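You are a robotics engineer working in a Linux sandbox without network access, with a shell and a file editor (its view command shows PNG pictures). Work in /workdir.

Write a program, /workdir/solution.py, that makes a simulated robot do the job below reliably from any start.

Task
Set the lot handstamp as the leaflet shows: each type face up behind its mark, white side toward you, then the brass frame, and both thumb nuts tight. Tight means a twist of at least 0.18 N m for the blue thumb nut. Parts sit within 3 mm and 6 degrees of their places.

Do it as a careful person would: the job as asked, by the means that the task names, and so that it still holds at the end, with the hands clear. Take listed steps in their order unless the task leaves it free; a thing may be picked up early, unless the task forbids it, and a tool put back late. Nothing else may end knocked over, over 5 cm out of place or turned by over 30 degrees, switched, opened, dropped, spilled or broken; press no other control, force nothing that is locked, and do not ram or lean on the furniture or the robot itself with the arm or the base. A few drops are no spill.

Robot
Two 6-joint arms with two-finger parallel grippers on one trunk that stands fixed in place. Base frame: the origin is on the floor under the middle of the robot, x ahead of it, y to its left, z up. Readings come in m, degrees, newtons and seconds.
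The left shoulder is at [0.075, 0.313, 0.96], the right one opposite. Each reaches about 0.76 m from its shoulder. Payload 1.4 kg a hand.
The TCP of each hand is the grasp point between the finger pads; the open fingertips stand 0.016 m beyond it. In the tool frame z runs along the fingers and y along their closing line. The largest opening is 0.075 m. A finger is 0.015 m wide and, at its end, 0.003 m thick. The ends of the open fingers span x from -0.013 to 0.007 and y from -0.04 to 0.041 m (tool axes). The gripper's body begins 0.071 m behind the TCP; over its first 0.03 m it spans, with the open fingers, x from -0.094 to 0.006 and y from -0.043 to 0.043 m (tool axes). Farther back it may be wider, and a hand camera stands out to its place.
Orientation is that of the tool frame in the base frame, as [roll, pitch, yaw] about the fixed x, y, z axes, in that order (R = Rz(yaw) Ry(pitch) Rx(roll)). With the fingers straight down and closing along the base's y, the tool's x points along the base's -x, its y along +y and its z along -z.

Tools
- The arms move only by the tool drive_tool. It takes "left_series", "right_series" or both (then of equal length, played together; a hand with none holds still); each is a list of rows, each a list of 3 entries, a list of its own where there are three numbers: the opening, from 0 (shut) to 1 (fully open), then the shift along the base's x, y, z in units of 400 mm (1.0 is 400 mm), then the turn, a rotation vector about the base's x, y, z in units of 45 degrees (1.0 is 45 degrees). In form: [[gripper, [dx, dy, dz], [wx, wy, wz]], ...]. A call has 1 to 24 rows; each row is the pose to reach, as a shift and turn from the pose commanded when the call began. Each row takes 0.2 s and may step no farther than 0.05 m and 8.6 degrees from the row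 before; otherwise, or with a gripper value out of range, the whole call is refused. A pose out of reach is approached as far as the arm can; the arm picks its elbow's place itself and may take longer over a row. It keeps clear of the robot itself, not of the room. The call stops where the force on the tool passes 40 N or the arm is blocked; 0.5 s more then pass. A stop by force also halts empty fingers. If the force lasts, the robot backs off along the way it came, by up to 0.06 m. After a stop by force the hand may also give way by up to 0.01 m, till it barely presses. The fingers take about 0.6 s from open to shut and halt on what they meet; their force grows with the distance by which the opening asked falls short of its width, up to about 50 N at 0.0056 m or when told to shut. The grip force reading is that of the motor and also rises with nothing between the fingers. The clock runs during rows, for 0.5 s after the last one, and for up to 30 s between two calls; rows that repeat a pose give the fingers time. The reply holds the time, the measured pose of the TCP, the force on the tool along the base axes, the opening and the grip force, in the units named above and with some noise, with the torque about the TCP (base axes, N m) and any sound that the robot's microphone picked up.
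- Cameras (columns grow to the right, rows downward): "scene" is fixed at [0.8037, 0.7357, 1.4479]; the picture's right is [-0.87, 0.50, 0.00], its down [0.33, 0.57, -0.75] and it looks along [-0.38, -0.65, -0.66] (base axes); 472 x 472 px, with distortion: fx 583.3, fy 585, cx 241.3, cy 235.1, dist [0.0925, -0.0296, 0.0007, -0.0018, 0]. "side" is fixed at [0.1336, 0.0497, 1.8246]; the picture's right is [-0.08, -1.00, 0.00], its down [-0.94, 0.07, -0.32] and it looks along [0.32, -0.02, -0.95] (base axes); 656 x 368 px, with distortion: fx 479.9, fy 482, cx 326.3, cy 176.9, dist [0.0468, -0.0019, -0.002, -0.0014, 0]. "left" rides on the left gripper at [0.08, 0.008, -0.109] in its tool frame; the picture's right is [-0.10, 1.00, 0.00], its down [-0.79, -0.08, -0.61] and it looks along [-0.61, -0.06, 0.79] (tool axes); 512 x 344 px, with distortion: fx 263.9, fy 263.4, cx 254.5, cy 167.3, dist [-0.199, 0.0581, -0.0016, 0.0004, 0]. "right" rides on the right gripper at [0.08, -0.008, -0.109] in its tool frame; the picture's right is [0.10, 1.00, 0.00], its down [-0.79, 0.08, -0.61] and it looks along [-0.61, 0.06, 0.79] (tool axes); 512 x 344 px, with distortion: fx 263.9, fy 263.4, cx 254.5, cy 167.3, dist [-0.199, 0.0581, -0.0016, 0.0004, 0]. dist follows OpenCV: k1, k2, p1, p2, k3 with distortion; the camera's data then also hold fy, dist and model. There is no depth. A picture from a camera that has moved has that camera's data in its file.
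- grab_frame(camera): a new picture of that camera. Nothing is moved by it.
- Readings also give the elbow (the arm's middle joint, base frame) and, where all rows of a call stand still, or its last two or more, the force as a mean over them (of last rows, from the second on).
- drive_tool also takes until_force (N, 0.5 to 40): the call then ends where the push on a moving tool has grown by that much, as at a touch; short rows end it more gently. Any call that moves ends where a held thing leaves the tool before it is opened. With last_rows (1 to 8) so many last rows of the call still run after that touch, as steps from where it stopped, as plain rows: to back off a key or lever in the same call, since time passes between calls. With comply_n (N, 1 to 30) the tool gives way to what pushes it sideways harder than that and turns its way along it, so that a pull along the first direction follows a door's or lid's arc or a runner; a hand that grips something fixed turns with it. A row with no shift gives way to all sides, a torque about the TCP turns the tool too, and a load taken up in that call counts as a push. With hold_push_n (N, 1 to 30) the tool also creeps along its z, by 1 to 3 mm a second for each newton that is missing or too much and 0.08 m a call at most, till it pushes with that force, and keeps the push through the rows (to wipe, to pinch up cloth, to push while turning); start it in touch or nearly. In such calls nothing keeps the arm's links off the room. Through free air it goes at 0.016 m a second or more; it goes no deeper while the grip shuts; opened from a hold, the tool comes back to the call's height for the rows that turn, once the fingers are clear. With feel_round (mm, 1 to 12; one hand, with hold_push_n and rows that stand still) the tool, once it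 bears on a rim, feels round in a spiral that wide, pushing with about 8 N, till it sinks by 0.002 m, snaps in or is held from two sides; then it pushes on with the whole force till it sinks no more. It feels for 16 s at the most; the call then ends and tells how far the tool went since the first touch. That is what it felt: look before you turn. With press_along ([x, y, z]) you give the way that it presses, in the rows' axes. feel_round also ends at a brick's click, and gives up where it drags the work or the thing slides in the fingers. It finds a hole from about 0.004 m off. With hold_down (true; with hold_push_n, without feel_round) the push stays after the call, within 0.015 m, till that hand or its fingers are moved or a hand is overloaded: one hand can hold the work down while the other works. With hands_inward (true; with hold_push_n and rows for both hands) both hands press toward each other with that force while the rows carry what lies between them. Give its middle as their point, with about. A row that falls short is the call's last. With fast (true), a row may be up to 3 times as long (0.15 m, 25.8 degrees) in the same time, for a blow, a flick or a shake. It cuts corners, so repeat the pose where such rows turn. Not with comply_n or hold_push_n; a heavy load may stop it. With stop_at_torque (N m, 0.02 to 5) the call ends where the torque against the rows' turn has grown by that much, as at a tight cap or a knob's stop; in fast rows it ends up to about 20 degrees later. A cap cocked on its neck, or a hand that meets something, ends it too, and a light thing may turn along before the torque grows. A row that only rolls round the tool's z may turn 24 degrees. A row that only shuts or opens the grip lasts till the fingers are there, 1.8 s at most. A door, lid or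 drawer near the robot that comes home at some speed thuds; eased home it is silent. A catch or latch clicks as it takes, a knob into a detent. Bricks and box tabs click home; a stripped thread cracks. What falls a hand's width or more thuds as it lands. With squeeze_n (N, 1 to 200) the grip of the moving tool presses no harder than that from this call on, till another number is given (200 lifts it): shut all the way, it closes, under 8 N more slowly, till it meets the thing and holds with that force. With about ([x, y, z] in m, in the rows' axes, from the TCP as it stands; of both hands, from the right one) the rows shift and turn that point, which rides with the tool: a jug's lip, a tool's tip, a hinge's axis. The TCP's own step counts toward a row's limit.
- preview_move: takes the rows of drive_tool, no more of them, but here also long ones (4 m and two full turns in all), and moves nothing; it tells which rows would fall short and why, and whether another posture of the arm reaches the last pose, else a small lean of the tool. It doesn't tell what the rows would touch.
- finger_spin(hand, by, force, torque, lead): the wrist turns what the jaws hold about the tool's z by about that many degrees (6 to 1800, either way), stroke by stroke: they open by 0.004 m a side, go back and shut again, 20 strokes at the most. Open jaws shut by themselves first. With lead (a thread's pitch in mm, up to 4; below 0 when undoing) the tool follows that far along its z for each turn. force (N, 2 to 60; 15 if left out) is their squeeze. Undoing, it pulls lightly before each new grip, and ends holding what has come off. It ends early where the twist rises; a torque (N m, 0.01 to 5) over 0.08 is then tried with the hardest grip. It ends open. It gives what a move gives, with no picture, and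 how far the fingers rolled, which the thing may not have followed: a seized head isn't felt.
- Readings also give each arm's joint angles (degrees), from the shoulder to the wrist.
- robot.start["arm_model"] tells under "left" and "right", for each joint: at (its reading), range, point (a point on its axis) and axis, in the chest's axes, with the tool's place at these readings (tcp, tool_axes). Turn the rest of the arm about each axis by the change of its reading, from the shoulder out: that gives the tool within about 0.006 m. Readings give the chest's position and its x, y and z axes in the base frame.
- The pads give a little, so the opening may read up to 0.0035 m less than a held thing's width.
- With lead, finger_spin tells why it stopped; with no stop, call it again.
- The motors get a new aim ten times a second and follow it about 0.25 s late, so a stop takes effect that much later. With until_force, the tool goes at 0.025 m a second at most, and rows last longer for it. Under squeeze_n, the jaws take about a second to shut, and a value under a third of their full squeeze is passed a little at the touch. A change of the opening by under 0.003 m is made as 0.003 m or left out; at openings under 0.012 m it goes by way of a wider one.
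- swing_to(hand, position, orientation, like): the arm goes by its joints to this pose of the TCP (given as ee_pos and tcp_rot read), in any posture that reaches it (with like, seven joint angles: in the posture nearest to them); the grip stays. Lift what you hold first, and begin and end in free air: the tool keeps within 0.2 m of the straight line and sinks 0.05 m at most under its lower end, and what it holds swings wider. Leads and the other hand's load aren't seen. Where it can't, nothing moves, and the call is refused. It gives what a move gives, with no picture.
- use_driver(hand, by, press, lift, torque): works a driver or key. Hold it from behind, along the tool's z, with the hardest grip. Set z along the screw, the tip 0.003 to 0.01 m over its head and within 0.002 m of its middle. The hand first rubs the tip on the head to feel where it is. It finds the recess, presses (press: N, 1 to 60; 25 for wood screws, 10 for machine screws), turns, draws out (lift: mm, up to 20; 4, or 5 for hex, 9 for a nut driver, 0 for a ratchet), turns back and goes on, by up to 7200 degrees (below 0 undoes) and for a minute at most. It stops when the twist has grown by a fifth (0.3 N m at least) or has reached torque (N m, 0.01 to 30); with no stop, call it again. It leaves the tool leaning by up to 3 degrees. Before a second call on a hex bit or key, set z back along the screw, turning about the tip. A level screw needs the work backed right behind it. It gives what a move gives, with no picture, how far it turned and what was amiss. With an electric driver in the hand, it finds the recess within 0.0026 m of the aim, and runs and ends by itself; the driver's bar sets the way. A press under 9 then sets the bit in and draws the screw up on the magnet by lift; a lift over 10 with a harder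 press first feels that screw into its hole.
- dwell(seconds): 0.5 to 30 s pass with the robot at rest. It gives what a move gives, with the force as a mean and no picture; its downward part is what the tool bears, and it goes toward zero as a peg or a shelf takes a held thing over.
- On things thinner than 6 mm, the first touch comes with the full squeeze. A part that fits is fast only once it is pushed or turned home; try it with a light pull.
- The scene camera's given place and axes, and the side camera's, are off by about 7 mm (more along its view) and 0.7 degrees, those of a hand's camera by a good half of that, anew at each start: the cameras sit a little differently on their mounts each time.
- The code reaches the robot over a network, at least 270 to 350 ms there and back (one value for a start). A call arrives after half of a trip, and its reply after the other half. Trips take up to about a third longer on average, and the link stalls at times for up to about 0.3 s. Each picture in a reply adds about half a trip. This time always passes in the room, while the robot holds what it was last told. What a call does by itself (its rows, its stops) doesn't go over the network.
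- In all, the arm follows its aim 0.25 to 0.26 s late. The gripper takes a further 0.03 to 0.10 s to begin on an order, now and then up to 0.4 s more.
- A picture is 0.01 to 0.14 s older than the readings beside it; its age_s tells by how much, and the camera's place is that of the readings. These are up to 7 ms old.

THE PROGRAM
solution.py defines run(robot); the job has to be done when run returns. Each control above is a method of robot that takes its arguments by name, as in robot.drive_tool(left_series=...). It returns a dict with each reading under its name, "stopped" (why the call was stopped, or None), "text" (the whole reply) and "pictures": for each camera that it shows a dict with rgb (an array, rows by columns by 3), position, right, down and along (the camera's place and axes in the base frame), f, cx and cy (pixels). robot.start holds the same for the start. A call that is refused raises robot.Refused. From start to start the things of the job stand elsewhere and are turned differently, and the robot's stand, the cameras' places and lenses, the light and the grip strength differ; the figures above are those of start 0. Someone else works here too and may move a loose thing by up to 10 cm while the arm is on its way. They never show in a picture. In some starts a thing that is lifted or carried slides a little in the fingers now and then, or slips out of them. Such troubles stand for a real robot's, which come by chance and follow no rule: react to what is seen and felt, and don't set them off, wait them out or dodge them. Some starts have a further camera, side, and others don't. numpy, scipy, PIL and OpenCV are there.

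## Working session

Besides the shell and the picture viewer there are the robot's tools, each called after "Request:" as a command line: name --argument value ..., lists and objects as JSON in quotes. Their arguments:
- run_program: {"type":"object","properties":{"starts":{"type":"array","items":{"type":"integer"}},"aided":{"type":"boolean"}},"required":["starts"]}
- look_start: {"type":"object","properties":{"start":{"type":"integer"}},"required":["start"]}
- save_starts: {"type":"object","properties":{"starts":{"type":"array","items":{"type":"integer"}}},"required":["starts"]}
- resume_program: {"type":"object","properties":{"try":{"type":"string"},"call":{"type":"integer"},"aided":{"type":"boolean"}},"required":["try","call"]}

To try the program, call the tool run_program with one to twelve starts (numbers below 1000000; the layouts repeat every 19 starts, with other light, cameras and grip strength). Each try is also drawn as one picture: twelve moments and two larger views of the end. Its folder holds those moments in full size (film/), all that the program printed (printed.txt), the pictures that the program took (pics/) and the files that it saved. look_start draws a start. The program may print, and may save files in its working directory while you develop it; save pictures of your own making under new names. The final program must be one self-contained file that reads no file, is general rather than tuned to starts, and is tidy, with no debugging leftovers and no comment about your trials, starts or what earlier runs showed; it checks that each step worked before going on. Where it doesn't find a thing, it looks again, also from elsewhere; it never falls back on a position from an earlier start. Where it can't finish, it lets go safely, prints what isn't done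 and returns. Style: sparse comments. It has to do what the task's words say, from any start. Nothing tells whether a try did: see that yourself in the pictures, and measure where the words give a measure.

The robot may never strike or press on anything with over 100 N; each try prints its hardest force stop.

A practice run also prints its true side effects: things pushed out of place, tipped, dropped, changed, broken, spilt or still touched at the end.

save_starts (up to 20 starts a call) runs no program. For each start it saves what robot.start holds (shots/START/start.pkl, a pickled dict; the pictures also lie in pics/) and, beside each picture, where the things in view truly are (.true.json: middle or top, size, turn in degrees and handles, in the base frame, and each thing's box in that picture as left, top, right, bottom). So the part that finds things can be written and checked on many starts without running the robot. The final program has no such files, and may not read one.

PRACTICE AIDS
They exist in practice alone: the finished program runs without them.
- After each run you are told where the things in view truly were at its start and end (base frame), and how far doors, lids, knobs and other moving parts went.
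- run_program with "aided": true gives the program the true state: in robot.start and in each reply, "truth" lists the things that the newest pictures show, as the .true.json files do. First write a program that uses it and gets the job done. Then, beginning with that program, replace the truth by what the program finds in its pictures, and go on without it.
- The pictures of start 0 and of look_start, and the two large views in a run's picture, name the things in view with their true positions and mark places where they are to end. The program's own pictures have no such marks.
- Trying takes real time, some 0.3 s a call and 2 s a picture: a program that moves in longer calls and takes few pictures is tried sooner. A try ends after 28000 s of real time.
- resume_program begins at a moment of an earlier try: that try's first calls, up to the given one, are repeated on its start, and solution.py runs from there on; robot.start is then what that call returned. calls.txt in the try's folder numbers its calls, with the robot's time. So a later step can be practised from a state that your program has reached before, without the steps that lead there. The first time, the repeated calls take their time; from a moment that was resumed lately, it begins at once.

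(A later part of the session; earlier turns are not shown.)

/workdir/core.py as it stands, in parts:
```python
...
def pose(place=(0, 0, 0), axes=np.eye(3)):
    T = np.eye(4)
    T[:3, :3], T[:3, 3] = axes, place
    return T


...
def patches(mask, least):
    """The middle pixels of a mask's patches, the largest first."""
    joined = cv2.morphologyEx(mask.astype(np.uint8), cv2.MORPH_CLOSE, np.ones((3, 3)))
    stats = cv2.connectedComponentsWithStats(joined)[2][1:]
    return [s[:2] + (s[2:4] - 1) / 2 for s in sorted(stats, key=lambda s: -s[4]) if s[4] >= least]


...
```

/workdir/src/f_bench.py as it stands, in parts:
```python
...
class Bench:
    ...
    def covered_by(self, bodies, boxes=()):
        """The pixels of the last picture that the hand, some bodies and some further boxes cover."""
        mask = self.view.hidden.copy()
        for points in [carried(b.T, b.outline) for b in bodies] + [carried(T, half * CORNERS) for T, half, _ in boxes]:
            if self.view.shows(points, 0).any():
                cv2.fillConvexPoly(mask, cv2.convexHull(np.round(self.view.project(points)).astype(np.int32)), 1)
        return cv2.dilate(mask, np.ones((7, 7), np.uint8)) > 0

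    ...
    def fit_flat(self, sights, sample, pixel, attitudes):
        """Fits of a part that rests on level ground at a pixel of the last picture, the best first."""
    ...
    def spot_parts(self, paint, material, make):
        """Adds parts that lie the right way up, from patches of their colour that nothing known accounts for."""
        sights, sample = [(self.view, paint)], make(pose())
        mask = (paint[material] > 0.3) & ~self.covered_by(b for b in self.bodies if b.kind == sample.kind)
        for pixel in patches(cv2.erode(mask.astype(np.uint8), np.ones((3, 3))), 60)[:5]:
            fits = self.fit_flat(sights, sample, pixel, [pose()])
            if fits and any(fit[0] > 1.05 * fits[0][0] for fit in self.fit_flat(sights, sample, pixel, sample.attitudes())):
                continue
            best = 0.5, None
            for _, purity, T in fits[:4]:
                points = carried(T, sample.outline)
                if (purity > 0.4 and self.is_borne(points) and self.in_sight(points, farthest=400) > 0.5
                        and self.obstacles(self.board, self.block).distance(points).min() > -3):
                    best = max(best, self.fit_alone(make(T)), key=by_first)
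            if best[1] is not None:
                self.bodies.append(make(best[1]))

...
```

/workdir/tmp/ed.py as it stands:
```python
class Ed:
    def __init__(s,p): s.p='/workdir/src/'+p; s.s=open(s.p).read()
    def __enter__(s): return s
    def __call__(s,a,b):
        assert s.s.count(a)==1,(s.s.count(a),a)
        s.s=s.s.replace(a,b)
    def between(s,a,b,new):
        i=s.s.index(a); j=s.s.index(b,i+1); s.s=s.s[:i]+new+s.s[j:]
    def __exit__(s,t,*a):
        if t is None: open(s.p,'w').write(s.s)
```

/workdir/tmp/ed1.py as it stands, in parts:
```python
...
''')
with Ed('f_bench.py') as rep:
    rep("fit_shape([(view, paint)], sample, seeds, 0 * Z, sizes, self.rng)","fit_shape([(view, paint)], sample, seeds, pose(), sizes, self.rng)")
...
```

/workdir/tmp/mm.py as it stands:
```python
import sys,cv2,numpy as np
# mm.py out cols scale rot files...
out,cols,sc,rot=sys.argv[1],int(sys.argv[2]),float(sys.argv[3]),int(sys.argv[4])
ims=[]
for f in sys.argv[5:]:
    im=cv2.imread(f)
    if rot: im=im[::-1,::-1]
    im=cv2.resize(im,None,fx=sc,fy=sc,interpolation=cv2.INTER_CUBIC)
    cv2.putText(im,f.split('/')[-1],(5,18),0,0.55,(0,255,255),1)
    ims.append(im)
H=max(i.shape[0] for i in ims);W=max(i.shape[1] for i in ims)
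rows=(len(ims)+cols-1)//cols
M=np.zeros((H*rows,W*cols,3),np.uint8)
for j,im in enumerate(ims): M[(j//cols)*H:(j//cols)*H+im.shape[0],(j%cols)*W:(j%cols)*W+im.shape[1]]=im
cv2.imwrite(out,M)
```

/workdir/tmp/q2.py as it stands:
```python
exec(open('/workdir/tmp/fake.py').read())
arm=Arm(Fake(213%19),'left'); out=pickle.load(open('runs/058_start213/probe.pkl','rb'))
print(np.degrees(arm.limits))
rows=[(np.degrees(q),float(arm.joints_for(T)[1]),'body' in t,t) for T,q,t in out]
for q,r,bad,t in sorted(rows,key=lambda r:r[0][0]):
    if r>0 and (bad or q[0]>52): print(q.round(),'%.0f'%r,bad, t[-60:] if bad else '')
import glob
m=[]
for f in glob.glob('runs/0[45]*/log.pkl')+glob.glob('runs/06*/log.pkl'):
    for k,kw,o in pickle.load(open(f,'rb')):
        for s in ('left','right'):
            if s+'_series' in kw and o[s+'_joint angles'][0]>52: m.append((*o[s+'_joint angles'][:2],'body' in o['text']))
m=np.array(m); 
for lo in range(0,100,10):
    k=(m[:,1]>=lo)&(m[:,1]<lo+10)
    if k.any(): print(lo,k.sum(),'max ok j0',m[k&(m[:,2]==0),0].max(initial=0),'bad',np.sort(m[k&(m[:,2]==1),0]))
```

```bash
cd /workdir; grep -n "Trouble\|DROP\|spot \|stock\|pick\|put \|done" runs/062_start297/trace.txt | sed -n 14,34p | cut -c1-260; ls runs/062_start297/*.jpg | tail -22 | head -5; cat src/e_plan.py; grep -n "^[A-Z_, ]* = " src/b_model.py
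```

```text
69:done take clock 172 cpu 7
71:   DROP type 3 [-4.5 4.9 44.5 | 7.7 -16.7 -116.1]
77:done clear_hand clock 186 cpu 0
83:   spot type 0.90 type ? mid[-2.1 24.4 31.9] t90 TRUE 3[ 0. 38. 27.] y-81 t94
84:   stock +type ?[-1.8 6.6 31.9 | 0.8 -126.9 -127.0]
87:   spot type 1.35 type ? mid[-0.6 37.6 27.1] t93 TRUE 3[ 0. 38. 27.] y-81 t94
88:   stock -type ?[-1.8 6.6 31.9 | 0.8 -126.9 -127.0] +type ?[0.5 19.9 28.2 | -24.5 -115.1 -106.7]
91:   spot type 1.25 type ? mid[-0.4 37.8 26.5] t94! TRUE 3[ 0. 38. 27.] y-81 t94
92:   stock -type ?[-0.5 20.1 27.9 | -24.9 -115.5 -108.7] +type ?[-0.4 20.1 27.7 | -24.0 -119.0 -111.1]!
94:>> Trouble: no way to take the type 3
98:>> Trouble: no way to take the type ?
101:>> Trouble: no way to take the type ?
104:>> Trouble: no way to take the type ?
107:>> Trouble: no way to take the type ?
110:>> Trouble: no way to take the type ?
113:>> Trouble: no way to take the type ?
116:>> Trouble: no way to take the type ?
117:done take clock 298 cpu 86
121:done clear_hand clock 306 cpu 0
123:done park clock 311 cpu 0
124:>> Not done: type L, type O, type T, type 4, type 7, type 2, type 9, type 3, the brass frame, a tight thumb nut, a tight thumb nut
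runs/062_start297/k014.jpg
runs/062_start297/k015.jpg
runs/062_start297/k016.jpg
runs/062_start297/k017.jpg
runs/062_start297/k018.jpg
# ---------------------------------------------------------------- planning

def grip_pose(tip, yaw, tilt, lean=0):
    """The tool with the middle of its fingertips at `tip`, tilted about its closing line."""
    R = turn(Y * -lean * DEG) @ turn(Z * yaw * DEG) @ turn(Y * -tilt * DEG) @ DOWN
    return pose(np.asarray(tip, float) - 16 * R[:, 2], R)


def nut_grip(yaw, tilt):
    return grip_pose(turn(Z * yaw * DEG) @ (4 * np.tan(tilt * DEG) - 3, 0, 3 + 0.06 * abs(tilt)), yaw, tilt)


@dataclasses.dataclass(eq=False)
class Grip:
    """A way to hold a thing: the tool in its frame, its width, a cost, and the tool as it is set down."""
    tool: np.ndarray
    width: float
    cost: float
    seats: bool = True
    down: np.ndarray = None
    spare: float = 14

    def __post_init__(self):
        self.down = self.tool if self.down is None else self.down
        self.opening = self.width + self.spare


@functools.cache
def grips_for(kind):
    grips = []
    if kind == 'type':
        for yaw in (0, 90, 180, -90):
            along, width = turn(Z * yaw * DEG) @ X, 16 if yaw % 180 else TYPE_WIDTH
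            for tilt, off in itertools.product((0, *range(-50, -19, 5), -10, 10, *range(20, 51, 5)), (-5.5, -4, -2, 0, 2, 4, 5.5)):
                tip = along * (off + 6 * np.tan(tilt * DEG)) + Z * (20.5 + 0.04 * abs(tilt))
                grips.append(Grip(grip_pose(tip, yaw, tilt), width, (tilt / 22) ** 2 + (off / 4) ** 2, width == 16))
            # A type that lies is held askew and rights itself the last bit as it is set down.
            for tilt, side in itertools.product(range(45, 136, 5), (-1, 1)):
                tool = grip_pose(side * 0.5 * along + 21 * Z, yaw, side * tilt)
                tipped = pose(2.2 * Z, turn(np.cross(Z, along) * side * 13 * DEG))
                grips.append(Grip(tool, width, 9, False, tipped @ tool))
            # In a narrow place it is taken as it can be, and laid down elsewhere.
            for tilt, side, depth, z in itertools.product((70, 90, 110), (-1, 1), (0.5, -3), (4.5, 17, 22, 28)):
                tool = grip_pose(side * depth * along + z * Z, yaw, side * tilt)
                grips.append(Grip(tool, 24 if z < 9 and yaw % 180 else width, 15 - depth, False, spare=9))
        for roll, yaw, depth in itertools.product(range(0, 360, 15), (90, -90), (1.5, -2)):
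            tool = yawed(17.6 * Z, roll) @ grip_pose(depth * X, yaw, 0, 90)
            grips.append(Grip(tool, 35.3, 16 - depth, False, spare=9))
    elif kind == 'nut':
        for yaw, tilt in itertools.product(range(0, 360, 30), range(-40, 41, 10)):
            grips.append(Grip(nut_grip(yaw, tilt), 26, (tilt / 22) ** 2))
        # A nut on its edge is let go tipped and rights itself; one that lies upside down is first stood on its edge.
        for yaw, side, tilt, tipped in itertools.product(range(0, 360, 30), (-1, 1), range(50, 181, 10),
                                                         (15, 30, 45, 90, 180)):
            tool = grip_pose(8 * Z, yaw, side * tilt) @ pose(4 * Z)
            if tilt > 120:
                tool = pose(NUT_THICK * Z, turn(Y * np.pi)) @ nut_grip(yaw, side * (tilt - 180))
            down = grip_pose((9.5 + min(tipped, 60) / 15) * Z, 0, side * (tilt - tipped)) @ pose(4 * Z)
            if abs(tilt - tipped) <= 50:
                grips.append(Grip(tool, 26, 8 + tipped / 10, False, down, 12))
        for roll, yaw in itertools.product(range(0, 360, 15), (90, -90)):
            tool = yawed(6.5 * Z, roll) @ grip_pose(2 * X, yaw, 0, 90)
            grips.append(Grip(tool, NUT_THICK, 19, False, grip_pose(12 * Z, 0, 0), 10))
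    else:
        # Far away the frame is only reached with the hand leaning across it.
        for yaw, tilt, lean in itertools.product((90, -90), range(-30, 31, 10), (-20, -10, 0, 7, 10, 13, 16, 18, 20)):
            low = 2.5 + 0.05 * abs(tilt)
            tool = grip_pose(Z * (low - 0.22 * abs(lean)), yaw, tilt, lean)
            tool = shifted(tool, Z * max(-11.2 - carried(tool, finger_points(50, [16], 20))[:, 2].min(), 0))
            grips.append(Grip(tool, 40, (tilt / 22) ** 2 + abs(lean) / 3, lean == 0, grip_pose(Z * low, yaw, tilt), 10))
        # Where it has fallen it may have to be taken by one of its long bars, or by an end.
        for yaw, tilt, lean, side, along, depth in itertools.product((90, -90), (-20, 0, 20), range(-15, 91, 15),
                                                                     (-1, 1), (0, -30, 30), (1.5, 3.5)):
            tool = grip_pose((14.5 * side, along, 4), yaw, tilt, -side * lean) @ pose(depth * Z)
            rolled = pose(Z * (2 + abs(lean) / 3), turn(Y * -side * min(lean, 60) * DEG))
            grips.append(Grip(tool, 12, 15 - depth + (abs(tilt) + abs(along) + abs(lean)) / 15, False, rolled @ tool))
        for yaw, tilt, end in itertools.product((0, 180), range(10, 51, 10), (-83.9, 83.9)):
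            tool = grip_pose((0, end, 1.5 + 0.09 * abs(tilt)), yaw, tilt)
            dipped = carried(tool, finger_points(0, range(17), 2))
            dipped = dipped[dipped[:, 2] < FRAME_THICK, 0]
            tool = shifted(tool, -X * (dipped.min() + dipped.max()) / 2)
            grips.append(Grip(tool, 53.1, 18 + abs(tilt) / 15, False, spare=10))
    return grips


def clearance(arm, obstacles, tools, opening, load=None):
    """Least distance between the obstacles and the hand, with what it carries, at each tool pose."""
    centres, radii = hand_balls(round(opening))
    if load is not None:
        centres, radii = np.vstack([centres, load]), np.r_[radii, np.zeros(len(load))]
    least = []
    for T in tools:
        near = obstacles.around(T[:3, 3] - 30 * T[:3, 2], 140)
        least.append(min((near.distance(carried(T, centres)) - radii).min(), near.distance(arm.motor_rims(T)).min() - 4))
    return np.array(least)


def reach_costs(arm, tools):
    """How near the arm's limits each tool pose lies; infinite where it can't be come down to."""
    cost = np.full(tools.shape[:-2], np.inf)
    downward = tools[..., 2, 2] < -0.6
    if downward.any():
        room = arm.joints_for(np.array([tools[downward], shifted(tools[downward], Z * 45)]))[1].min(0)
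        cost[downward] = np.interp(room, (8, 18, 25, 32, 40), (12, 4.5, 2, 0.7, 0), left=np.inf)
    return cost


def room_cost(arm, obstacles, tool, grip, seating=False):
    """How tightly the hand fits at a tool pose; infinite where it doesn't."""
    openings = [grip.width - 1] if seating else [grip.width, grip.opening]
    free = np.array([clearance(arm, obstacles, [tool], opening)[0] for opening in openings])
    least = 1.5 if seating and grip.width < 20 else 0.4
    return np.inf if free.min() < least else 4 * np.mean(np.maximum(1 - free / 3.75, 0) ** 2)
3:LINE = 'LOT47293'
4:PITCH, TYPE_WIDTH, SLOT_END = 14.2, 13.8, 56.8
5:SLOT_FLOOR, BLOCK_TOP, STUD_TOP, STUD_Y = 16.0, 25.0, 43.0, 94.0
6:TYPE_TOP, FACE, FRAME_THICK, NUT_THICK = 33.5, 34.7, 8.0, 13.0
7:TABLE = -12.0
8:RACKS = [(-45, 1), (17, 1), (-45, -1)]
9:RACK_PLACES = np.array([(x, side * y) for x, side in RACKS for y in (173, 217, 261, 305)], float)
10:LEVELS = (0, TABLE, 12, SLOT_FLOOR, BLOCK_TOP, BLOCK_TOP + FRAME_THICK)
11:NUT, FRAME, UNREAD = 'nut', 'frame', 'type ?'
12:ON_GROUND = spread((2, 2, 0.05), (0.1, 0.1, 3))
15:GLYPHS = {
33:COLOURS = {
42:MATERIALS = list(COLOURS)
43:TABLE_TOP, UNSURE, METAL, BLACK, RED, BRASS, BLUE = map(
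45:LOG_COLOURS = np.log(np.array(list(COLOURS.values()), float))
46:CORNERS = np.array(list(itertools.product((-1, 1), repeat=3)), float)
47:BOX_EDGES = np.array([(i, j) for i in range(8) for j in range(i) if bin(i ^ j).count('1') == 1])
226:        T = T @ pose(FRAME_THICK * Z, turn(Y * np.pi))
227:    T = T @ yawed((0, 0, 0), 180 * (T[1, 1] < 0))
232:TURNED_OVER = pose((NUT_THICK + 3) * Z, turn(Y * np.pi))
244:FALLEN = {
255:FINGER_OUTLINES = np.array([
261:FINGER_SECTIONS = np.array([(16, -6.5, 2.7), (-12, -30, 7.5), (-29, -44, 14.5), (-54, -66, 25),
```

```bash
cd /workdir; python tmp/mm.py tmp/v.png 2 0.8 0 runs/062_start297/k019.jpg runs/062_start297/k020.jpg; sed -n 150,285p src/b_model.py
```

```text
    @property
    def middle(self):
        return carried(self.T, self.outline).mean(0)

    @property
    def standing_type(self):
        return self.kind == 'type' and self.T[2, 2] > 0.9

    @property
    def spare(self):
        return self.kind == 'type' and self.name[-1] not in LINE + '?'

    def poses_alike(self):
        step = {'type': 360, 'frame': 180, 'nut': 30}[self.kind]
        return self.T @ np.array([yawed((0, 0, 0), yaw) for yaw in range(0, 360, step)])

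    def attitudes(self):
        """The ways it may lie when it has fallen over, as poses over a point of the ground under its middle."""
        turns = {'type': (90 * X, -90 * X, 99.3 * Y, -99.3 * Y), 'nut': (90 * Y, 180 * Y), 'frame': (90 * Y,)}
        for R in (turn(vector * DEG) for vector in turns[self.kind]):
            points = self.outline @ R.T
            yield pose(-np.r_[(points.min(0) + points.max(0))[:2] / 2, points[:, 2].min()], R)


def make_board():
    looks = [box((-200, 500), (-340, 800), (-50, TABLE), 'table'),
             box((-75.5, 207), 329, (TABLE, 0), 'board')]
    for s in (-1, 1):
        looks += [box(33.4, (s * 113.2, s * 120.8), (0, 10), 'cradle'),
                  box((85.5, 143.5), (s * 80 - 218, s * 80 - 208), (0, 12), 'rail')]
        looks += [box((k * 26, k * 33.4), (s * 83.3, s * 113.2), (0, 10), 'cradle') for k in (-1, 1)]
        looks += [box((x + s * 12.7, x + s * 17.8), (k * 158, k * 320), (0, 3), 'rail') for x, k in RACKS]
    carton = box((25, 400), (368, 800), (TABLE, 185))
    return Body('board', 'fixed', looks, looks + [carton], pose(), spread(0.01, 0.002))


def make_leaflet():
    sheet = box((0, 3), (-92, 328.5), (0, 297), 'paper', pose((66.5, 0, 2), turn(Y * 15 * DEG)))
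    looks = [sheet, box((71.5, 200), (-92, 328.5), (0, 4)), box((65.5, 70.5), (-92, 328.5), (0, 0.7))]
    return Body('leaflet', 'fixed', looks, [sheet, box((110, 205), (-92, 328.5), (0, 170))],
                pose(), spread((0.7, 0.7, 0.3), 0.15))


def make_block():
    top = (SLOT_FLOOR, BLOCK_TOP - 0.2)
    solid = [box(24.5, 111.5, (0, SLOT_FLOOR), 'wood')]
    looks = [box((-22.8, -12.4), 57, (top[1], BLOCK_TOP), 'paper')]
    for s in (-1, 1):
        solid += [box((s * 12.4, s * 24), 110.4, top, 'metal'),
                  box(12.4, (s * 56.8, s * 110.4), top, 'metal')]
        solid += prism(2.6, 8, (top[1], STUD_TOP), 'unsure', (0, s * STUD_Y, 0))
        looks += [box((s * 12.38, s * 12.4), 56.8, top, 'wood'), box(12.4, (s * 56.78, s * 56.8), top, 'wood')]
    return Body('block', 'fixed', solid + looks, solid, pose(), spread((0.5, 0.5, 0.05), (0.02, 0.02, 0.2)))


def make_type(glyph, T):
    foot = box(12, 6.9, (0, 9), 'type')
    looks = [foot, box(8, 6.9, (9, TYPE_TOP), 'type'), box((-8.15, -8), 6.1, (17.7, 32.4), 'label')]
    if glyph not in GLYPHS:
        looks.append(box(7, 5.4, (TYPE_TOP, 35.3)))
    for stroke in GLYPHS.get(glyph, []):
        for (y0, x0), (y1, x1) in zip(stroke, stroke[1:]):
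            looks.append(box((-0.7, np.hypot(x1 - x0, y1 - y0) + 0.7), 0.9, (TYPE_TOP, 35.3), 'red',
                             yawed((x0, y0, 0), np.arctan2(y1 - y0, x1 - x0) / DEG)))
    solid = [foot, box(8, 6.9, (9, TYPE_TOP)), box(7, 5.4, (TYPE_TOP, 35.5))]
    doubt = spread((1.5, 1.5, 0.1), (0.2, 0.2, 3)) if T[2, 2] > 0.9 else spread((1.5, 1.5, 0.7), 3)
    return Body('type ' + glyph, 'type', looks, solid, T, doubt)


def make_frame(T):
    solid = []
    for s in (-1, 1):
        solid += [box((s * 9, s * 20), 110.4, (0, FRAME_THICK), 'brass'),
                  box(9, (s * 57.3, s * 110.4), (0, FRAME_THICK), 'brass')]
    if T[2, 2] < 0:
        T = T @ pose(FRAME_THICK * Z, turn(Y * np.pi))
    T = T @ yawed((0, 0, 0), 180 * (T[1, 1] < 0))
    doubt = spread((2, 2, 0.05), (0.1, 0.05, 1.5)) if T[2, 2] > 0.99999 else spread((2, 2, 0.1), (0.3, 2.5, 1.5))
    return Body(FRAME, 'frame', solid, solid, T, doubt)


TURNED_OVER = pose((NUT_THICK + 3) * Z, turn(Y * np.pi))


def make_nut(T):
    solid = prism(13, 12, (3, NUT_THICK), 'nut') + prism(6.7, 8, (0, 3), 'unsure')
    looks = solid + prism(2.7, 8, (12, NUT_THICK + 0.02), 'hole') + prism(6.7, 8, (-0.1, 0.1), 'metal')
    doubt = spread((2, 2, 0.15), (0.3, 0.3, 5)) if T[2, 2] > 0.99999 else spread((2, 2, 0.5), 4)
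    return Body(NUT, 'nut', looks, solid, T, doubt)


# For seeking a fallen part: its maker, its telling material, the least patch of that, the point which such
# a patch shows, the steps of the search, and groups of attitudes to begin from.
FALLEN = {
    'frame': (make_frame, BRASS, 400, 0 * Z, np.r_[4, 16, 4, 4 * DEG, 10 * DEG, 4 * DEG],
              [[pose(y * Y, turn(Y * roll * DEG)) for y in (-40, 0, 40)] for roll in (0, 30, 60, 90)]),
    'type': (functools.partial(make_type, '?'), UNSURE, 12, 20 * Z, np.r_[2.5, 2.5, 3, 7 * DEG, 7 * DEG, 7 * DEG],
             [[pose(axes=turn(Y * tilt * DEG)) @ yawed(z * Z, spin) for spin in (0, 90, 180, 270) for z in (-14, -6, 2)]
              for tilt in (0, 55, 95, 180)]),
    'nut': (make_nut, BLUE, 60, 9 * Z, np.r_[2, 2, 2, 8 * DEG, 8 * DEG, 0],
            [[pose(axes=turn(Y * tilt * DEG))] for tilt in (15, 55, 125, 165)]),
}

# A finger's outline in the tool frame: x, thickness outward from its pad, z.
FINGER_OUTLINES = np.array([
    [(6.1, 24.8, -53.7), (5.9, 7.5, -11.5), (5.6, 2.9, 16.3), (4.2, 0.7, 17.6), (-7.3, 0, 14.5),
     (-44, 1.7, -28.2)],
    [(5.8, 23.1, -49.1), (5.6, 7.5, -11.4), (5.5, 2.6, 16.3), (4.6, 0.1, 16.5), (-8.1, -0.2, 13.8),
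     (-43.9, 1.5, -28.4)]])
# Sections across a finger: z, least x, thickness.
FINGER_SECTIONS = np.array([(16, -6.5, 2.7), (-12, -30, 7.5), (-29, -44, 14.5), (-54, -66, 25),
                            (-71, -80, 25)], float)


def finger_points(opening, levels, spacing):
    points = []
    for z in levels:
        back, thick = (np.interp(-z, -FINGER_SECTIONS[:, 0], FINGER_SECTIONS[:, k]) for k in (1, 2))
        for x in np.linspace(back, 6, int(np.ceil((6 - back) / spacing)) + 1):
            points += [(x, s * (opening / 2 + t), z) for s in (-1, 1) for t in (0, thick)]
    return np.array(points)


@functools.cache
def hand_balls(opening):
    """Centres and radii of balls that cover the hand, with more to spare farther from the tips."""
    tips = finger_points(opening, (16, 12, 8, 4, 0, -5, -10), 5)
    roots = finger_points(opening, (-18, -29, -42, -56), 14)
    palm = np.array(list(itertools.product(np.linspace(-84, -2, 5), np.linspace(-36, 36, 4), (-81, -95))))
    stalk = np.linspace((0, 0, -125), (80, 0, -112), 5)
    wrist = np.linspace((-44, 0, -125), (-44, 0, -240), 5)
    parts = (tips, 0), (roots, 3), (palm, 14), (stalk, 24), (wrist, 44)
    return np.vstack([p for p, _ in parts]), np.concatenate([np.full(len(p), r) for p, r in parts])
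```

View /workdir/tmp/v.png

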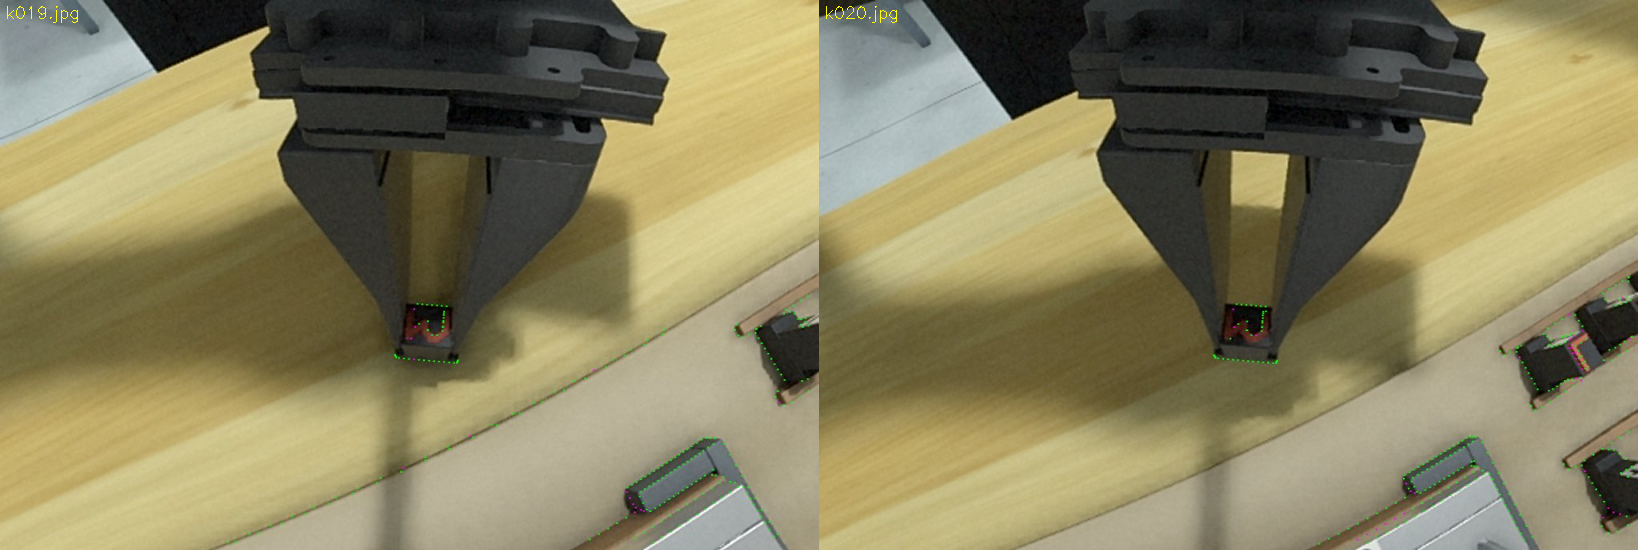

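```bash
cd /workdir; sed -n 78,96p runs/062_start297/trace.txt | cut -c1-150; ls runs/062_start297/*.ck; cat tmp/q1.py; cat tmp/fake.py | head -60
```

```text
  view_from [-9.   7.5  0. ] 130
    k032 r t192 0.83 [-1.6 1.5 1.0 | -0.2 -0.2 0.2] block:84/339  
checkpoint c100 call 100
  view_from [-9.   7.5 15. ] 90
    k033 r t196 0.89 [0.5 -0.9 -0.8 | 0.2 0.1 -0.2] block:86/431  
   spot type 0.90 type ? mid[-2.1 24.4 31.9] t90 TRUE 3[ 0. 38. 27.] y-81 t94
   stock +type ?[-1.8 6.6 31.9 | 0.8 -126.9 -127.0]
  view_from [-2.1 25.3 31.9] 55 None -89.3 0
    k034 r t204 0.79 [0.8 -3.2 0.4 | -0.1 0.1 -0.2] block:82/447 ?:44/45  
   spot type 1.35 type ? mid[-0.6 37.6 27.1] t93 TRUE 3[ 0. 38. 27.] y-81 t94
   stock -type ?[-1.8 6.6 31.9 | 0.8 -126.9 -127.0] +type ?[0.5 19.9 28.2 | -24.5 -115.1 -106.7]
  view_from [-0.6 38.5 27. ] 55 None 1.7 4
    k035 l t226 0.90 [-1.4 -0.4 -2.6 | -0.1 -0.0 -0.2] block:91/406 ?:89/39  
   spot type 1.25 type ? mid[-0.4 37.8 26.5] t94! TRUE 3[ 0. 38. 27.] y-81 t94
   stock -type ?[-0.5 20.1 27.9 | -24.9 -115.5 -108.7] +type ?[-0.4 20.1 27.7 | -24.0 -119.0 -111.1]!
  in_the_way type ?[-0.4 20.1 27.7 | -24.0 -119.0 -111.1] -> None
>> Trouble: no way to take the type 3
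  clear_hand
     send 4 [-31.9 37.4 127.5 | -0.1 -24.9 -0.3] F[1.3, -0.4, -0.9] M[-0.01, -0.03, -0.02] o74.7 f0
runs/062_start297/c0.ck
runs/062_start297/c100.ck
runs/062_start297/c116.ck
runs/062_start297/c117.ck
runs/062_start297/c26.ck
runs/062_start297/c61.ck
runs/062_start297/c67.ck
runs/062_start297/c94.ck
exec(open('/workdir/tmp/fake.py').read())
j=resume(Fake(262%19),'060_start262/c110.ck')
for b in j.bodies:
    b.__dict__.pop('skin',None)
    if b.kind!='fixed': print(b.name,b.sure,sp(b.T))
b=[b for b in j.bodies if b.name==UNREAD and not b.standing_type][0]
j.whim=0
t=time.time(); o=j.options(b,b.T,False,40); print(len(o),time.time()-t)
for c,a,g in o[:10]: print('%.1f'%c,a.side,gs(g),g.width,sp(b.T@g.tool))
print(short(j.plan(b,j.slot_place(0,j.side))),time.time()-t)
obst=j.obstacles(b); grips=grips_for('type'); tools=b.T@np.array([g.tool for g in grips]); arm=j.arms[0]
rc=reach_costs(arm,tools); rows=[]
for g,T,c in zip(grips,tools,rc):
    if np.isfinite(c): rows.append((min(clearance(arm,obst,[T],o)[0] for o in (g.width,g.opening)),c,g,T))
print(len(rows))
for f,c,g,T in sorted(rows,key=by_first,reverse=True)[:10]:
    near=min(((min(clearance(arm,Boxes(x.solid.placed(x.T)+j.board.solid.placed(pose((0,0,-200)))),[T],o)[0] for o in (g.width,g.opening)),x.name) for x in j.bodies if x is not b))
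    print('%.1f %.1f'%(f,c),gs(g),g.width,carried(g.tool,16*Z[None])[0],near)
import sys,pickle,json,glob,time; sys.path.insert(0,'/workdir')
import numpy as np
exec(open('/workdir/core.py').read()+open('/workdir/src/dev.py').read())
ORG={0:(528,100),1:(528,-100),2:(428,-50),3:(528,100),4:(428,-50),5:(428,-100),6:(428,-100),7:(428,-100),8:(478,50),9:(428,-50),10:(428,0),11:(528,-100),12:(528,0),13:(528,50),14:(528,50),15:(478,0),16:(528,100),17:(478,50),18:(478,50)}
FRAME_PLACE=(115,-213,12)
class Fake:
    Refused=Exception
    def __init__(s,n): s.start=pickle.load(open(f'/workdir/shots/{n}/start.pkl','rb'))
def job(n):
    j=Job(Fake(n))
    for a in j.arms: a.base=pose(-np.array((*ORG[n%19],722.)))
    return j
print=_print
```

```bash
cd /workdir; python tmp/mm.py tmp/v.png 2 0.8 0 runs/062_start297/k034.jpg runs/062_start297/k035.jpg; sed -e "s/262%19/297%19/; s#060_start262/c110.ck#062_start297/c116.ck#" tmp/q1.py > tmp/q2.py; python tmp/q2.py | tail -14
```

```text
nut True [24.8 -264.7 -0.1 | 0.0 -0.1 -103.4]
nut True [24.9 -195.0 -0.1 | -0.1 -0.0 104.2]
frame True [114.6 -213.1 12.0 | 0.0 -0.0 0.1]
frame True [114.6 -213.1 12.0 | 0.0 -0.0 0.1]
type ? False [-0.4 20.1 27.7 | -24.0 -119.0 -111.1]
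0 0.138810396194458
(inf None None None) 6.660188913345337
6
-0.4 0.0 y-180 t90 c18.0 35.3 [ 1.4  1.4 17.6] (np.float64(-0.3833622932434082), 'block')
-2.0 0.0 y165 t90 c18.0 35.3 [ 1.7  1.  17.6] (np.float64(-1.9986004829406738), 'block')
-3.2 0.0 y150 t90 c14.5 35.3 [-1.4 -0.4 17.6] (np.float64(-3.2165513038635254), 'block')
-3.5 0.0 y150 t90 c18.0 35.3 [ 1.9  0.5 17.6] (np.float64(-3.475233554840088), 'block')
-3.6 0.0 y-180 t90 c14.5 35.3 [-1.1 -1.1 17.6] (np.float64(-3.6154561042785645), 'block')
-4.0 0.0 y165 t90 c14.5 35.3 [-1.3 -0.8 17.6] (np.float64(-4.021482944488525), 'block')
```

View /workdir/tmp/v.png

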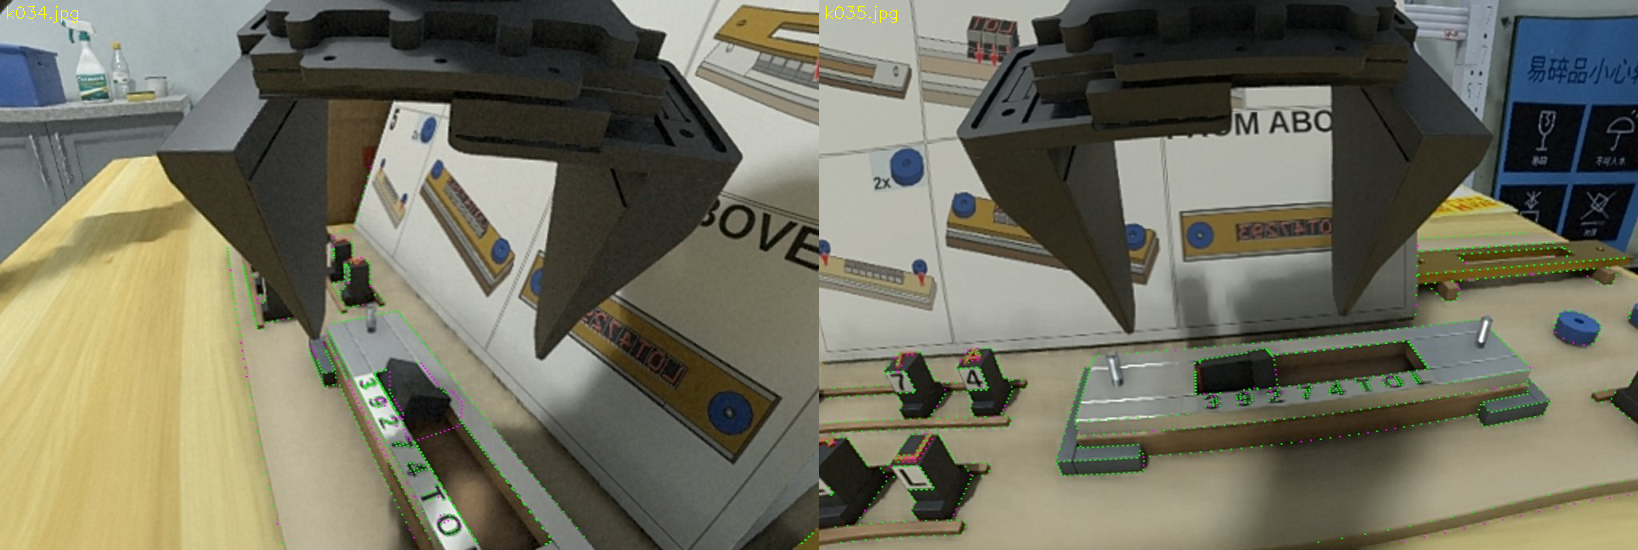

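```bash
cd /workdir; grep -n "frame\[" runs/062_start297/trace.txt | cut -c1-400 | head -5; grep -c "+frame.*+frame" runs/06[0-2]*/trace.txt runs/059*/trace.txt | grep -v ":0"; grep -n -A32 "def spot_parts" tmp/core_059.py
```

```text
17:   stock +frame[115.0 -213.1 12.0 | 0.0 -0.0 -0.1]! +frame[115.0 -213.1 12.0 | 0.0 -0.0 -0.1]!
runs/062_start297/trace.txt:1
1523:    def spot_parts(self, paint, material, make):
1524-        """Adds parts that lie flat, from patches of their colour that nothing known accounts for."""
1525-        view, sample = self.view, make(pose())
1526-        mask = (paint[material] > 0.3) & ~self.covered_by(b for b in self.bodies if b.kind == sample.kind)
1527-        sizes = np.array([3, np.ptp(sample.outline, axis=0).max() / 12, 0, 0, 0, 8 * DEG])
1528-        for pixel in patches(cv2.erode(mask.astype(np.uint8), np.ones((3, 3))), 60)[:5]:
1529-            fits = []
1530-            for level in LEVELS:
1531-                place = view.on_level([pixel], level + 7)[0] - 7 * Z
1532-                seeds = [yawed(place, yaw) for yaw in range(0, 360, 15)]
1533-                seeds = [T for T in seeds if self.is_borne(carried(T, sample.outline))]
1534-                if seeds and norm(place - view.place) < 380:
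1535-                    fits.append(fit_shape([(view, paint)], sample, seeds, 0 * Z, sizes, self.rng))
1536-            best = 0.5, None
1537-            for _, purity, T in sorted(fits, key=by_first, reverse=True)[:4]:
1538-                points = carried(T, sample.outline)
1539-                if (purity > 0.4 and self.is_borne(points) and self.in_sight(points, farthest=400) > 0.5
1540-                        and self.obstacles(self.board, self.block).distance(points).min() > -3):
1541-                    best = max(best, self.fit_alone(make(T)), key=by_first)
1542-            if best[1] is not None:
1543-                self.bodies.append(make(best[1]))
1544-
1545-    def spot_fallen(self, paint, kind):
1546-        """Seeks a part in any attitude that it can rest in; it is sure once two pictures agree."""
1547-        view, (make, material, least, pivot, sizes, turns) = self.view, FALLEN[kind]
1548-        sample = make(pose())
1549-        formers = [b for b in self.loose() if b.name == sample.name and not b.sure and not b.standing_type]
1550-        others, obstacles = [b for b in self.bodies if b not in formers], self.obstacles(*formers)
1551-        cradle = [b for b in self.board.looks.placed(pose()) if MATERIALS[b[2]] == 'cradle' and kind == 'type']
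1552-        alike = self.covered_by([self.leaflet] + [b for b in others if b.kind == kind], cradle)
1553-        known = self.covered_by(b for b in others if b.kind != 'fixed')
1554-        paint = np.where(known, paint.clip(0), paint) * ~alike
1555-        view.hide_behind(self.stamp())
```

```bash
cd /workdir; PYTHONPATH=tmp python - <<'E'
from ed import Ed
with Ed('f_bench.py') as rep:
    rep.between("""        sights, sample = [(self.view, paint)], make(pose())
""","""            fits = self.fit_flat(sights, sample, pixel, [pose()])""","""        def known():
            return self.covered_by(b for b in self.bodies if b.kind == sample.kind)

        sights, sample = [(self.view, paint)], make(pose())
        for pixel in patches(cv2.erode(np.uint8((paint[material] > 0.3) & ~known()), np.ones((3, 3))), 60)[:5]:
            if len(self.bodies) > count and known()[int(pixel[1]), int(pixel[0])]:
                continue
""")
    rep("sights, sample = [(self.view, paint)], make(pose())\n        for pixel","sights, sample, count = [(self.view, paint)], make(pose()), len(self.bodies)\n        for pixel")
with Ed('e_plan.py') as rep:
    rep("(90, -90), (1.5, -2)):","(90, -90), (1.5, -2, -4)):")
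E
grep -n -A24 "def spot_parts" src/f_bench.py; grep -n "Trouble\|DROP\|spot \|stock\|pick\|put \|done\|in_the" runs/062_start290/trace.txt | sed -n 6,100p | cut -c1-210
```

```text
305:    def spot_parts(self, paint, material, make):
306-        """Adds parts that lie the right way up, from patches of their colour that nothing known accounts for."""
307-        def known():
308-            return self.covered_by(b for b in self.bodies if b.kind == sample.kind)
309-
310-        sights, sample, count = [(self.view, paint)], make(pose()), len(self.bodies)
311-        for pixel in patches(cv2.erode(np.uint8((paint[material] > 0.3) & ~known()), np.ones((3, 3))), 60)[:5]:
312-            if len(self.bodies) > count and known()[int(pixel[1]), int(pixel[0])]:
313-                continue
314-            fits = self.fit_flat(sights, sample, pixel, [pose()])
315-            if fits and any(fit[0] > 1.05 * fits[0][0] for fit in self.fit_flat(sights, sample, pixel, sample.attitudes())):
316-                continue
317-            best = 0.5, None
318-            for _, purity, T in fits[:4]:
319-                points = carried(T, sample.outline)
320-                if (purity > 0.4 and self.is_borne(points) and self.in_sight(points, farthest=400) > 0.5
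321-                        and self.obstacles(self.board, self.block).distance(points).min() > -3):
322-                    best = max(best, self.fit_alone(make(T)), key=by_first)
323-            if best[1] is not None:
324-                self.bodies.append(make(best[1]))
325-
326-    def spot_fallen(self, paint, kind):
327-        """Seeks a part in any attitude that it can rest in; it is sure once two pictures agree."""
328-        view, (make, material, least, pivot, sizes, turns) = self.view, FALLEN[kind]
329-        sample = make(pose())
28:  pick right type 3[-55.2 -0.7 -0.0 | -0.0 0.0 150.3] y-90 t0 c0.0
34:done take clock 101 cpu 7
36:   DROP type 3 [-16.1 168.3 61.5 | -7.8 55.5 -157.2]
42:done clear_hand clock 116 cpu 0
49:   spot type 1.27 type ? mid[-40.7 145.5  29.7] t151 TRUE 3[-12. 139.  11.] y178 t74
50:   stock +type 1[-37.7 126.5 -0.0 | -0.0 -0.0 -176.0]! +type ?[-49.0 142.8 45.2 | 74.0 138.4 29.5]
55:   spot type 0.99 type ? mid[ -7.6 143.8   6.9] t90 TRUE 3[-12. 139.  11.] y178 t74
56:   stock -type 1[-37.7 126.5 -0.0 | -0.0 -0.0 -176.0] -type ?[-49.0 142.8 45.2 | 74.0 138.4 29.5] +type ?[-25.3 145.8 6.9 | -66.1 74.0 -74.0]
60:   spot type 1.16 type ? mid[ -7.1 148.3   6.9] t90 TRUE 3[-12. 139.  11.] y178 t74
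61:   stock -type ?[-24.4 145.7 6.9 | -67.3 72.3 -72.3] +type 1[-40.7 125.6 0.0 | -0.0 -0.0 -176.0] +type ?[-24.4 143.9 6.9 | 62.0 79.6 79.5]
66:   stock -type 1[-40.7 125.6 0.0 | -0.0 -0.0 -176.0]
69:   spot type 1.08 type ? mid[ -7.  148.    6.9] t90! TRUE 3[-12. 139.  11.] y178 t74
70:   stock -type ?[-24.5 146.0 6.9 | 62.0 79.6 79.4] +type ?[-24.2 143.6 6.9 | 61.8 79.8 79.7]!
71:  pick left type ?[-24.2 143.6 6.9 | 61.8 79.8 79.7] y-90 t115 c9.0
77:>> Trouble: the type ? has slipped out of the fingers
83:   spot type 1.34 type ? mid[-35.3 142.2  40. ] t154 TRUE 3[-18. 139.  12.] y190 t70
84:   stock +type ?[-33.4 134.7 56.0 | -79.5 -138.6 -26.4]
88:   spot type 1.10 type ? mid[-18.8 140.2  10.4] t99 TRUE 3[-18. 139.  12.] y190 t70
89:   stock -type ?[-33.4 134.7 56.0 | -79.5 -138.6 -26.4] +type 1[-38.6 119.3 0.0 | -0.0 -0.0 -156.1]! +type ?[-31.6 152.1 13.3 | 111.4 -43.8 94.6]
94:   spot type 1.19 type ? mid[-18.3 138.4  14. ] t68 TRUE 3[-18. 139.  12.] y190 t70
95:   stock -type 1[-38.6 119.3 0.0 | -0.0 -0.0 -156.1] -type ?[-31.0 151.7 13.3 | 108.9 -46.8 92.5] +type ?[-20.0 154.8 7.3 | -1.0 95.6 -141.6]
99:   spot type 1.09 type ? mid[-17.  150.5  10.4] t99 TRUE 3[-18. 139.  12.] y190 t70
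100:   stock -type ?[-20.9 154.3 7.1 | -0.8 97.2 -141.1] +type 7[-36.3 125.7 0.0 | 0.0 0.0 162.2] +type ?[-32.3 142.0 13.3 | -24.9 97.0 21.2]
104:   stock -type 7[-36.3 125.7 0.0 | 0.0 0.0 162.2] -type ?[-32.3 142.0 13.3 | -24.9 97.0 21.2] +type T[-30.3 126.4 -0.0 | -0.0 -0.0 -172.0]
107:   stock -type T[-30.3 126.4 -0.0 | -0.0 -0.0 -172.0]
114:   spot type 1.29 type ? mid[-18.1 138.2  13.2] t70 TRUE 3[-18. 139.  12.] y190 t70
115:   stock +type ?[-20.7 154.6 7.0 | -5.5 97.4 -139.6]
118:   spot type 0.80 type ? mid[-18.2 137.5  12.5] t70 TRUE 3[-18. 139.  12.] y190 t70
122:   spot type 1.22 type ? mid[-18.2 151.7  10.4] t99 TRUE 3[-18. 139.  12.] y190 t70
123:   stock -type ?[-20.5 154.5 6.2 | -4.2 97.4 -141.4] +type 1[-40.4 123.6 0.0 | -0.0 -0.0 -164.0] +type ?[-33.1 142.5 13.3 | -27.3 96.5 23.1]
128:   spot type 1.18 type ? mid[-20.4 137.3  12.6] t77 TRUE 3[-18. 139.  12.] y190 t70
129:   stock -type 1[-40.4 123.6 0.0 | -0.0 -0.0 -164.0] -type ?[-32.8 144.2 13.3 | -30.0 95.9 25.4] +type ?[-23.7 154.3 8.6 | -6.9 105.5 -131.4]
132:   spot type 1.12 type ? mid[-18.5 137.8  10.5] t99 TRUE 3[-18. 139.  12.] y190 t70
133:   stock -type ?[-23.3 155.2 8.6 | -10.0 105.4 -131.0] +type ?[-32.4 148.4 13.3 | 115.3 -38.7 98.0]
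136:   spot type 1.09 type ? mid[-17.8 138.3  12.4] t72 TRUE 3[-18. 139.  12.] y190 t70
137:   stock -type ?[-32.4 148.4 13.3 | 115.3 -38.7 98.0] +type ?[-20.8 154.8 6.8 | -7.9 99.7 -138.1]
140:   spot type 0.93 type ? mid[-16.9 138.3  15.9] t63 TRUE 3[-18. 139.  12.] y190 t70
141:   stock -type ?[-21.5 155.7 6.7 | -10.6 103.8 -132.7] +type ?[-18.6 154.0 7.8 | 2.4 87.6 -142.0]
144:   spot type 0.80 type ? mid[-16.9 138.3  15.9] t63 TRUE 3[-18. 139.  12.] y190 t70
147:   spot type 1.01 type ? mid[-17.9 138.   13.9] t66 TRUE 3[-18. 139.  12.] y190 t70
148:   stock -type ?[-21.2 154.8 7.0 | 3.4 89.6 -141.0] +type ?[-20.2 154.1 6.8 | -4.7 94.0 -143.0]
151:   spot type 0.86 type ? mid[-15.8 140.4   9.9] t110 TRUE 3[-18. 139.  12.] y190 t70
152:   stock -type ?[-20.8 153.9 6.6 | -3.3 98.1 -140.9] +type ?[-23.0 155.5 15.9 | 26.0 118.4 -67.4]
155:   spot type 0.80 type ? mid[-15.8 140.4   9.9] t110 TRUE 3[-18. 139.  12.] y190 t70
158:   spot type 0.80 type ? mid[-15.8 140.4   9.9] t110 TRUE 3[-18. 139.  12.] y190 t70
161:   spot type 0.80 type ? mid[-15.8 140.4   9.9] t110 TRUE 3[-18. 139.  12.] y190 t70
164:   spot type 0.80 type ? mid[-15.8 140.4   9.9] t110 TRUE 3[-18. 139.  12.] y190 t70
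167:   spot type 0.80 type ? mid[-15.8 140.4   9.9] t110 TRUE 3[-18. 139.  12.] y190 t70
170:   spot type 0.80 type ? mid[-15.8 140.4   9.9] t110 TRUE 3[-18. 139.  12.] y190 t70
173:   spot type 0.80 type ? mid[-15.8 140.4   9.9] t110 TRUE 3[-18. 139.  12.] y190 t70
176:   spot type 1.10 type ? mid[-17.3 138.6  10.4] t99 TRUE 3[-18. 139.  12.] y190 t70
177:   stock -type ?[-23.4 153.9 15.7 | 31.0 120.7 -66.3] +type ?[-28.5 152.1 13.3 | 106.4 -49.9 90.2]
181:   spot type 0.96 type ? mid[-15.7 140.1  10.4] t99 TRUE 3[-18. 139.  12.] y190 t70
182:   stock -type ?[-27.0 151.5 13.3 | 106.2 -50.2 90.0] +type 4[-37.9 128.4 -0.0 | -0.0 -0.0 -176.0] +type ?[-30.9 148.8 13.3 | 120.1 -32.0 102.1]
185:   stock -type 4[-37.9 128.4 -0.0 | -0.0 -0.0 -176.0] -type ?[-30.9 148.8 13.3 | 120.1 -32.0 102.1]
190:   spot type 1.09 type ? mid[-18.1 138.1  13.5] t68 TRUE 3[-18. 139.  12.] y190 t70
191:   stock +type ?[-20.6 154.4 6.7 | -5.8 95.5 -142.3]
194:   spot type 1.05 type ? mid[-17.7 138.   12.7] t70 TRUE 3[-18. 139.  12.] y190 t70
195:   stock -type ?[-21.4 155.4 6.4 | -8.9 97.1 -139.7] +type ?[-20.8 154.3 6.6 | -8.4 97.7 -139.7]
198:   spot type 0.80 type ? mid[-17.7 138.   12.7] t70 TRUE 3[-18. 139.  12.] y190 t70
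201:   spot type 0.80 type ? mid[-18.2 138.6  12.3] t70 TRUE 3[-18. 139.  12.] y190 t70
204:   spot type 1.05 type ? mid[-17.8 138.1  12.6] t70! TRUE 3[-18. 139.  12.] y190 t70
205:   stock -type ?[-21.1 154.5 6.2 | -8.7 99.0 -139.5] +type ?[-20.9 154.5 6.6 | -9.8 98.9 -140.2]!
206:  pick right type ?[-20.9 154.5 6.6 | -9.8 98.9 -140.2] y-90 t30 c2.1
212:  put right [-56.0 0.0 0.0 | 0.0 0.0 0.0]
216:   stock +type 3[-58.4 -1.4 -0.0 | -0.1 -0.1 -0.7]!
217:  pick right type 3[-58.4 -1.4 -0.0 | -0.1 -0.1 -0.7] y90 t0 c0.0
224:done take clock 733 cpu 315
226:   DROP type 3 [25.3 130.1 47.9 | 23.3 3.5 15.2]
232:done clear_hand clock 748 cpu 0
238:   spot type 1.12 type ? mid[ 43.8 122.9  10.4] t99 TRUE 3[ 47. 130.  10.] y0 t100
239:   stock +type ?[31.1 134.9 13.3 | 37.2 94.1 -31.6]
242:   spot type 1.00 type ? mid[ 40.  120.3  10.5] t99 TRUE 3[ 47. 130.  10.] y0 t100
243:   stock -type ?[29.9 135.7 13.3 | 36.6 94.2 -31.1] +type ?[33.4 136.5 13.3 | 93.2 -62.7 79.4]
246:   spot type 0.80 type ? mid[ 40.  120.3  10.5] t99 TRUE 3[ 47. 130.  10.] y0 t100
249:   spot type 0.80 type ? mid[ 37.5 120.2  10.5] t99 TRUE 3[ 47. 130.  10.] y0 t100
252:   spot type 0.96 type ? mid[ 39.8 131.5  12.8] t112 TRUE 3[ 47. 130.  10.] y0 t100
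253:   stock -type ?[31.1 136.5 13.3 | 92.7 -63.1 79.0] +type ?[30.3 118.1 19.4 | 45.7 128.4 88.5]
256:   spot type 1.45 type ? mid[ 47.3 130.   10.3] t99 TRUE 3[ 47. 130.  10.] y0 t100
257:   stock -type ?[30.3 118.1 19.4 | 45.7 128.4 88.5] +type ?[29.8 129.5 13.2 | -1.4 99.4 1.3]
260:   spot type 1.07 type ? mid[ 44.1 122.4   6.9] t90 TRUE 3[ 47. 130.  10.] y0 t100
261:   stock -type ?[29.4 129.6 13.2 | -0.2 99.4 0.2] +type ?[39.7 139.6 6.9 | -15.1 119.7 -119.6]
264:   spot type 0.80 type ? mid[ 44.1 122.4   6.9] t90 TRUE 3[ 47. 130.  10.] y0 t100
267:   spot type 1.53 type ? mid[ 47.  129.7  10.4] t99 TRUE 3[ 47. 130.  10.] y0 t100
268:   stock -type ?[40.5 136.9 6.9 | -9.6 122.7 -122.6] +type ?[29.5 129.7 13.3 | -0.0 99.3 -0.1]
271:   spot type 0.80 type ? mid[ 47.1 130.3  10.4] t99 TRUE 3[ 47. 130.  10.] y0 t100
274:   spot type 0.80 type ? mid[ 47.  128.7  10.4] t99 TRUE 3[ 47. 130.  10.] y0 t100
277:   spot type 0.80 type ? mid[ 47.  128.7  10.4] t99 TRUE 3[ 47. 130.  10.] y0 t100
280:   spot type 0.80 type ? mid[ 46.6 130.2  10.4] t99 TRUE 3[ 47. 130.  10.] y0 t100
283:   spot type 0.80 type ? mid[ 46.7 129.2  10.4] t99 TRUE 3[ 47. 130.  10.] y0 t100
286:   spot type 0.80 type ? mid[ 47.2 129.   10.4] t99 TRUE 3[ 47. 130.  10.] y0 t100
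289:   spot type 0.80 type ? mid[ 47.  128.8  10.4] t99 TRUE 3[ 47. 130.  10.] y0 t100
292:   spot type 1.17 type ? mid[ 47.5 129.9  11. ] t101! TRUE 3[ 47. 130.  10.] y0 t100
293:   stock -type ?[29.5 129.4 13.3 | 1.7 99.3 -1.6] +type ?[30.1 130.0 14.3 | -1.0 100.8 -1.5]!
294:  pick right type ?[30.1 130.0 14.3 | -1.0 100.8 -1.5] y0 t130 c9.0
```

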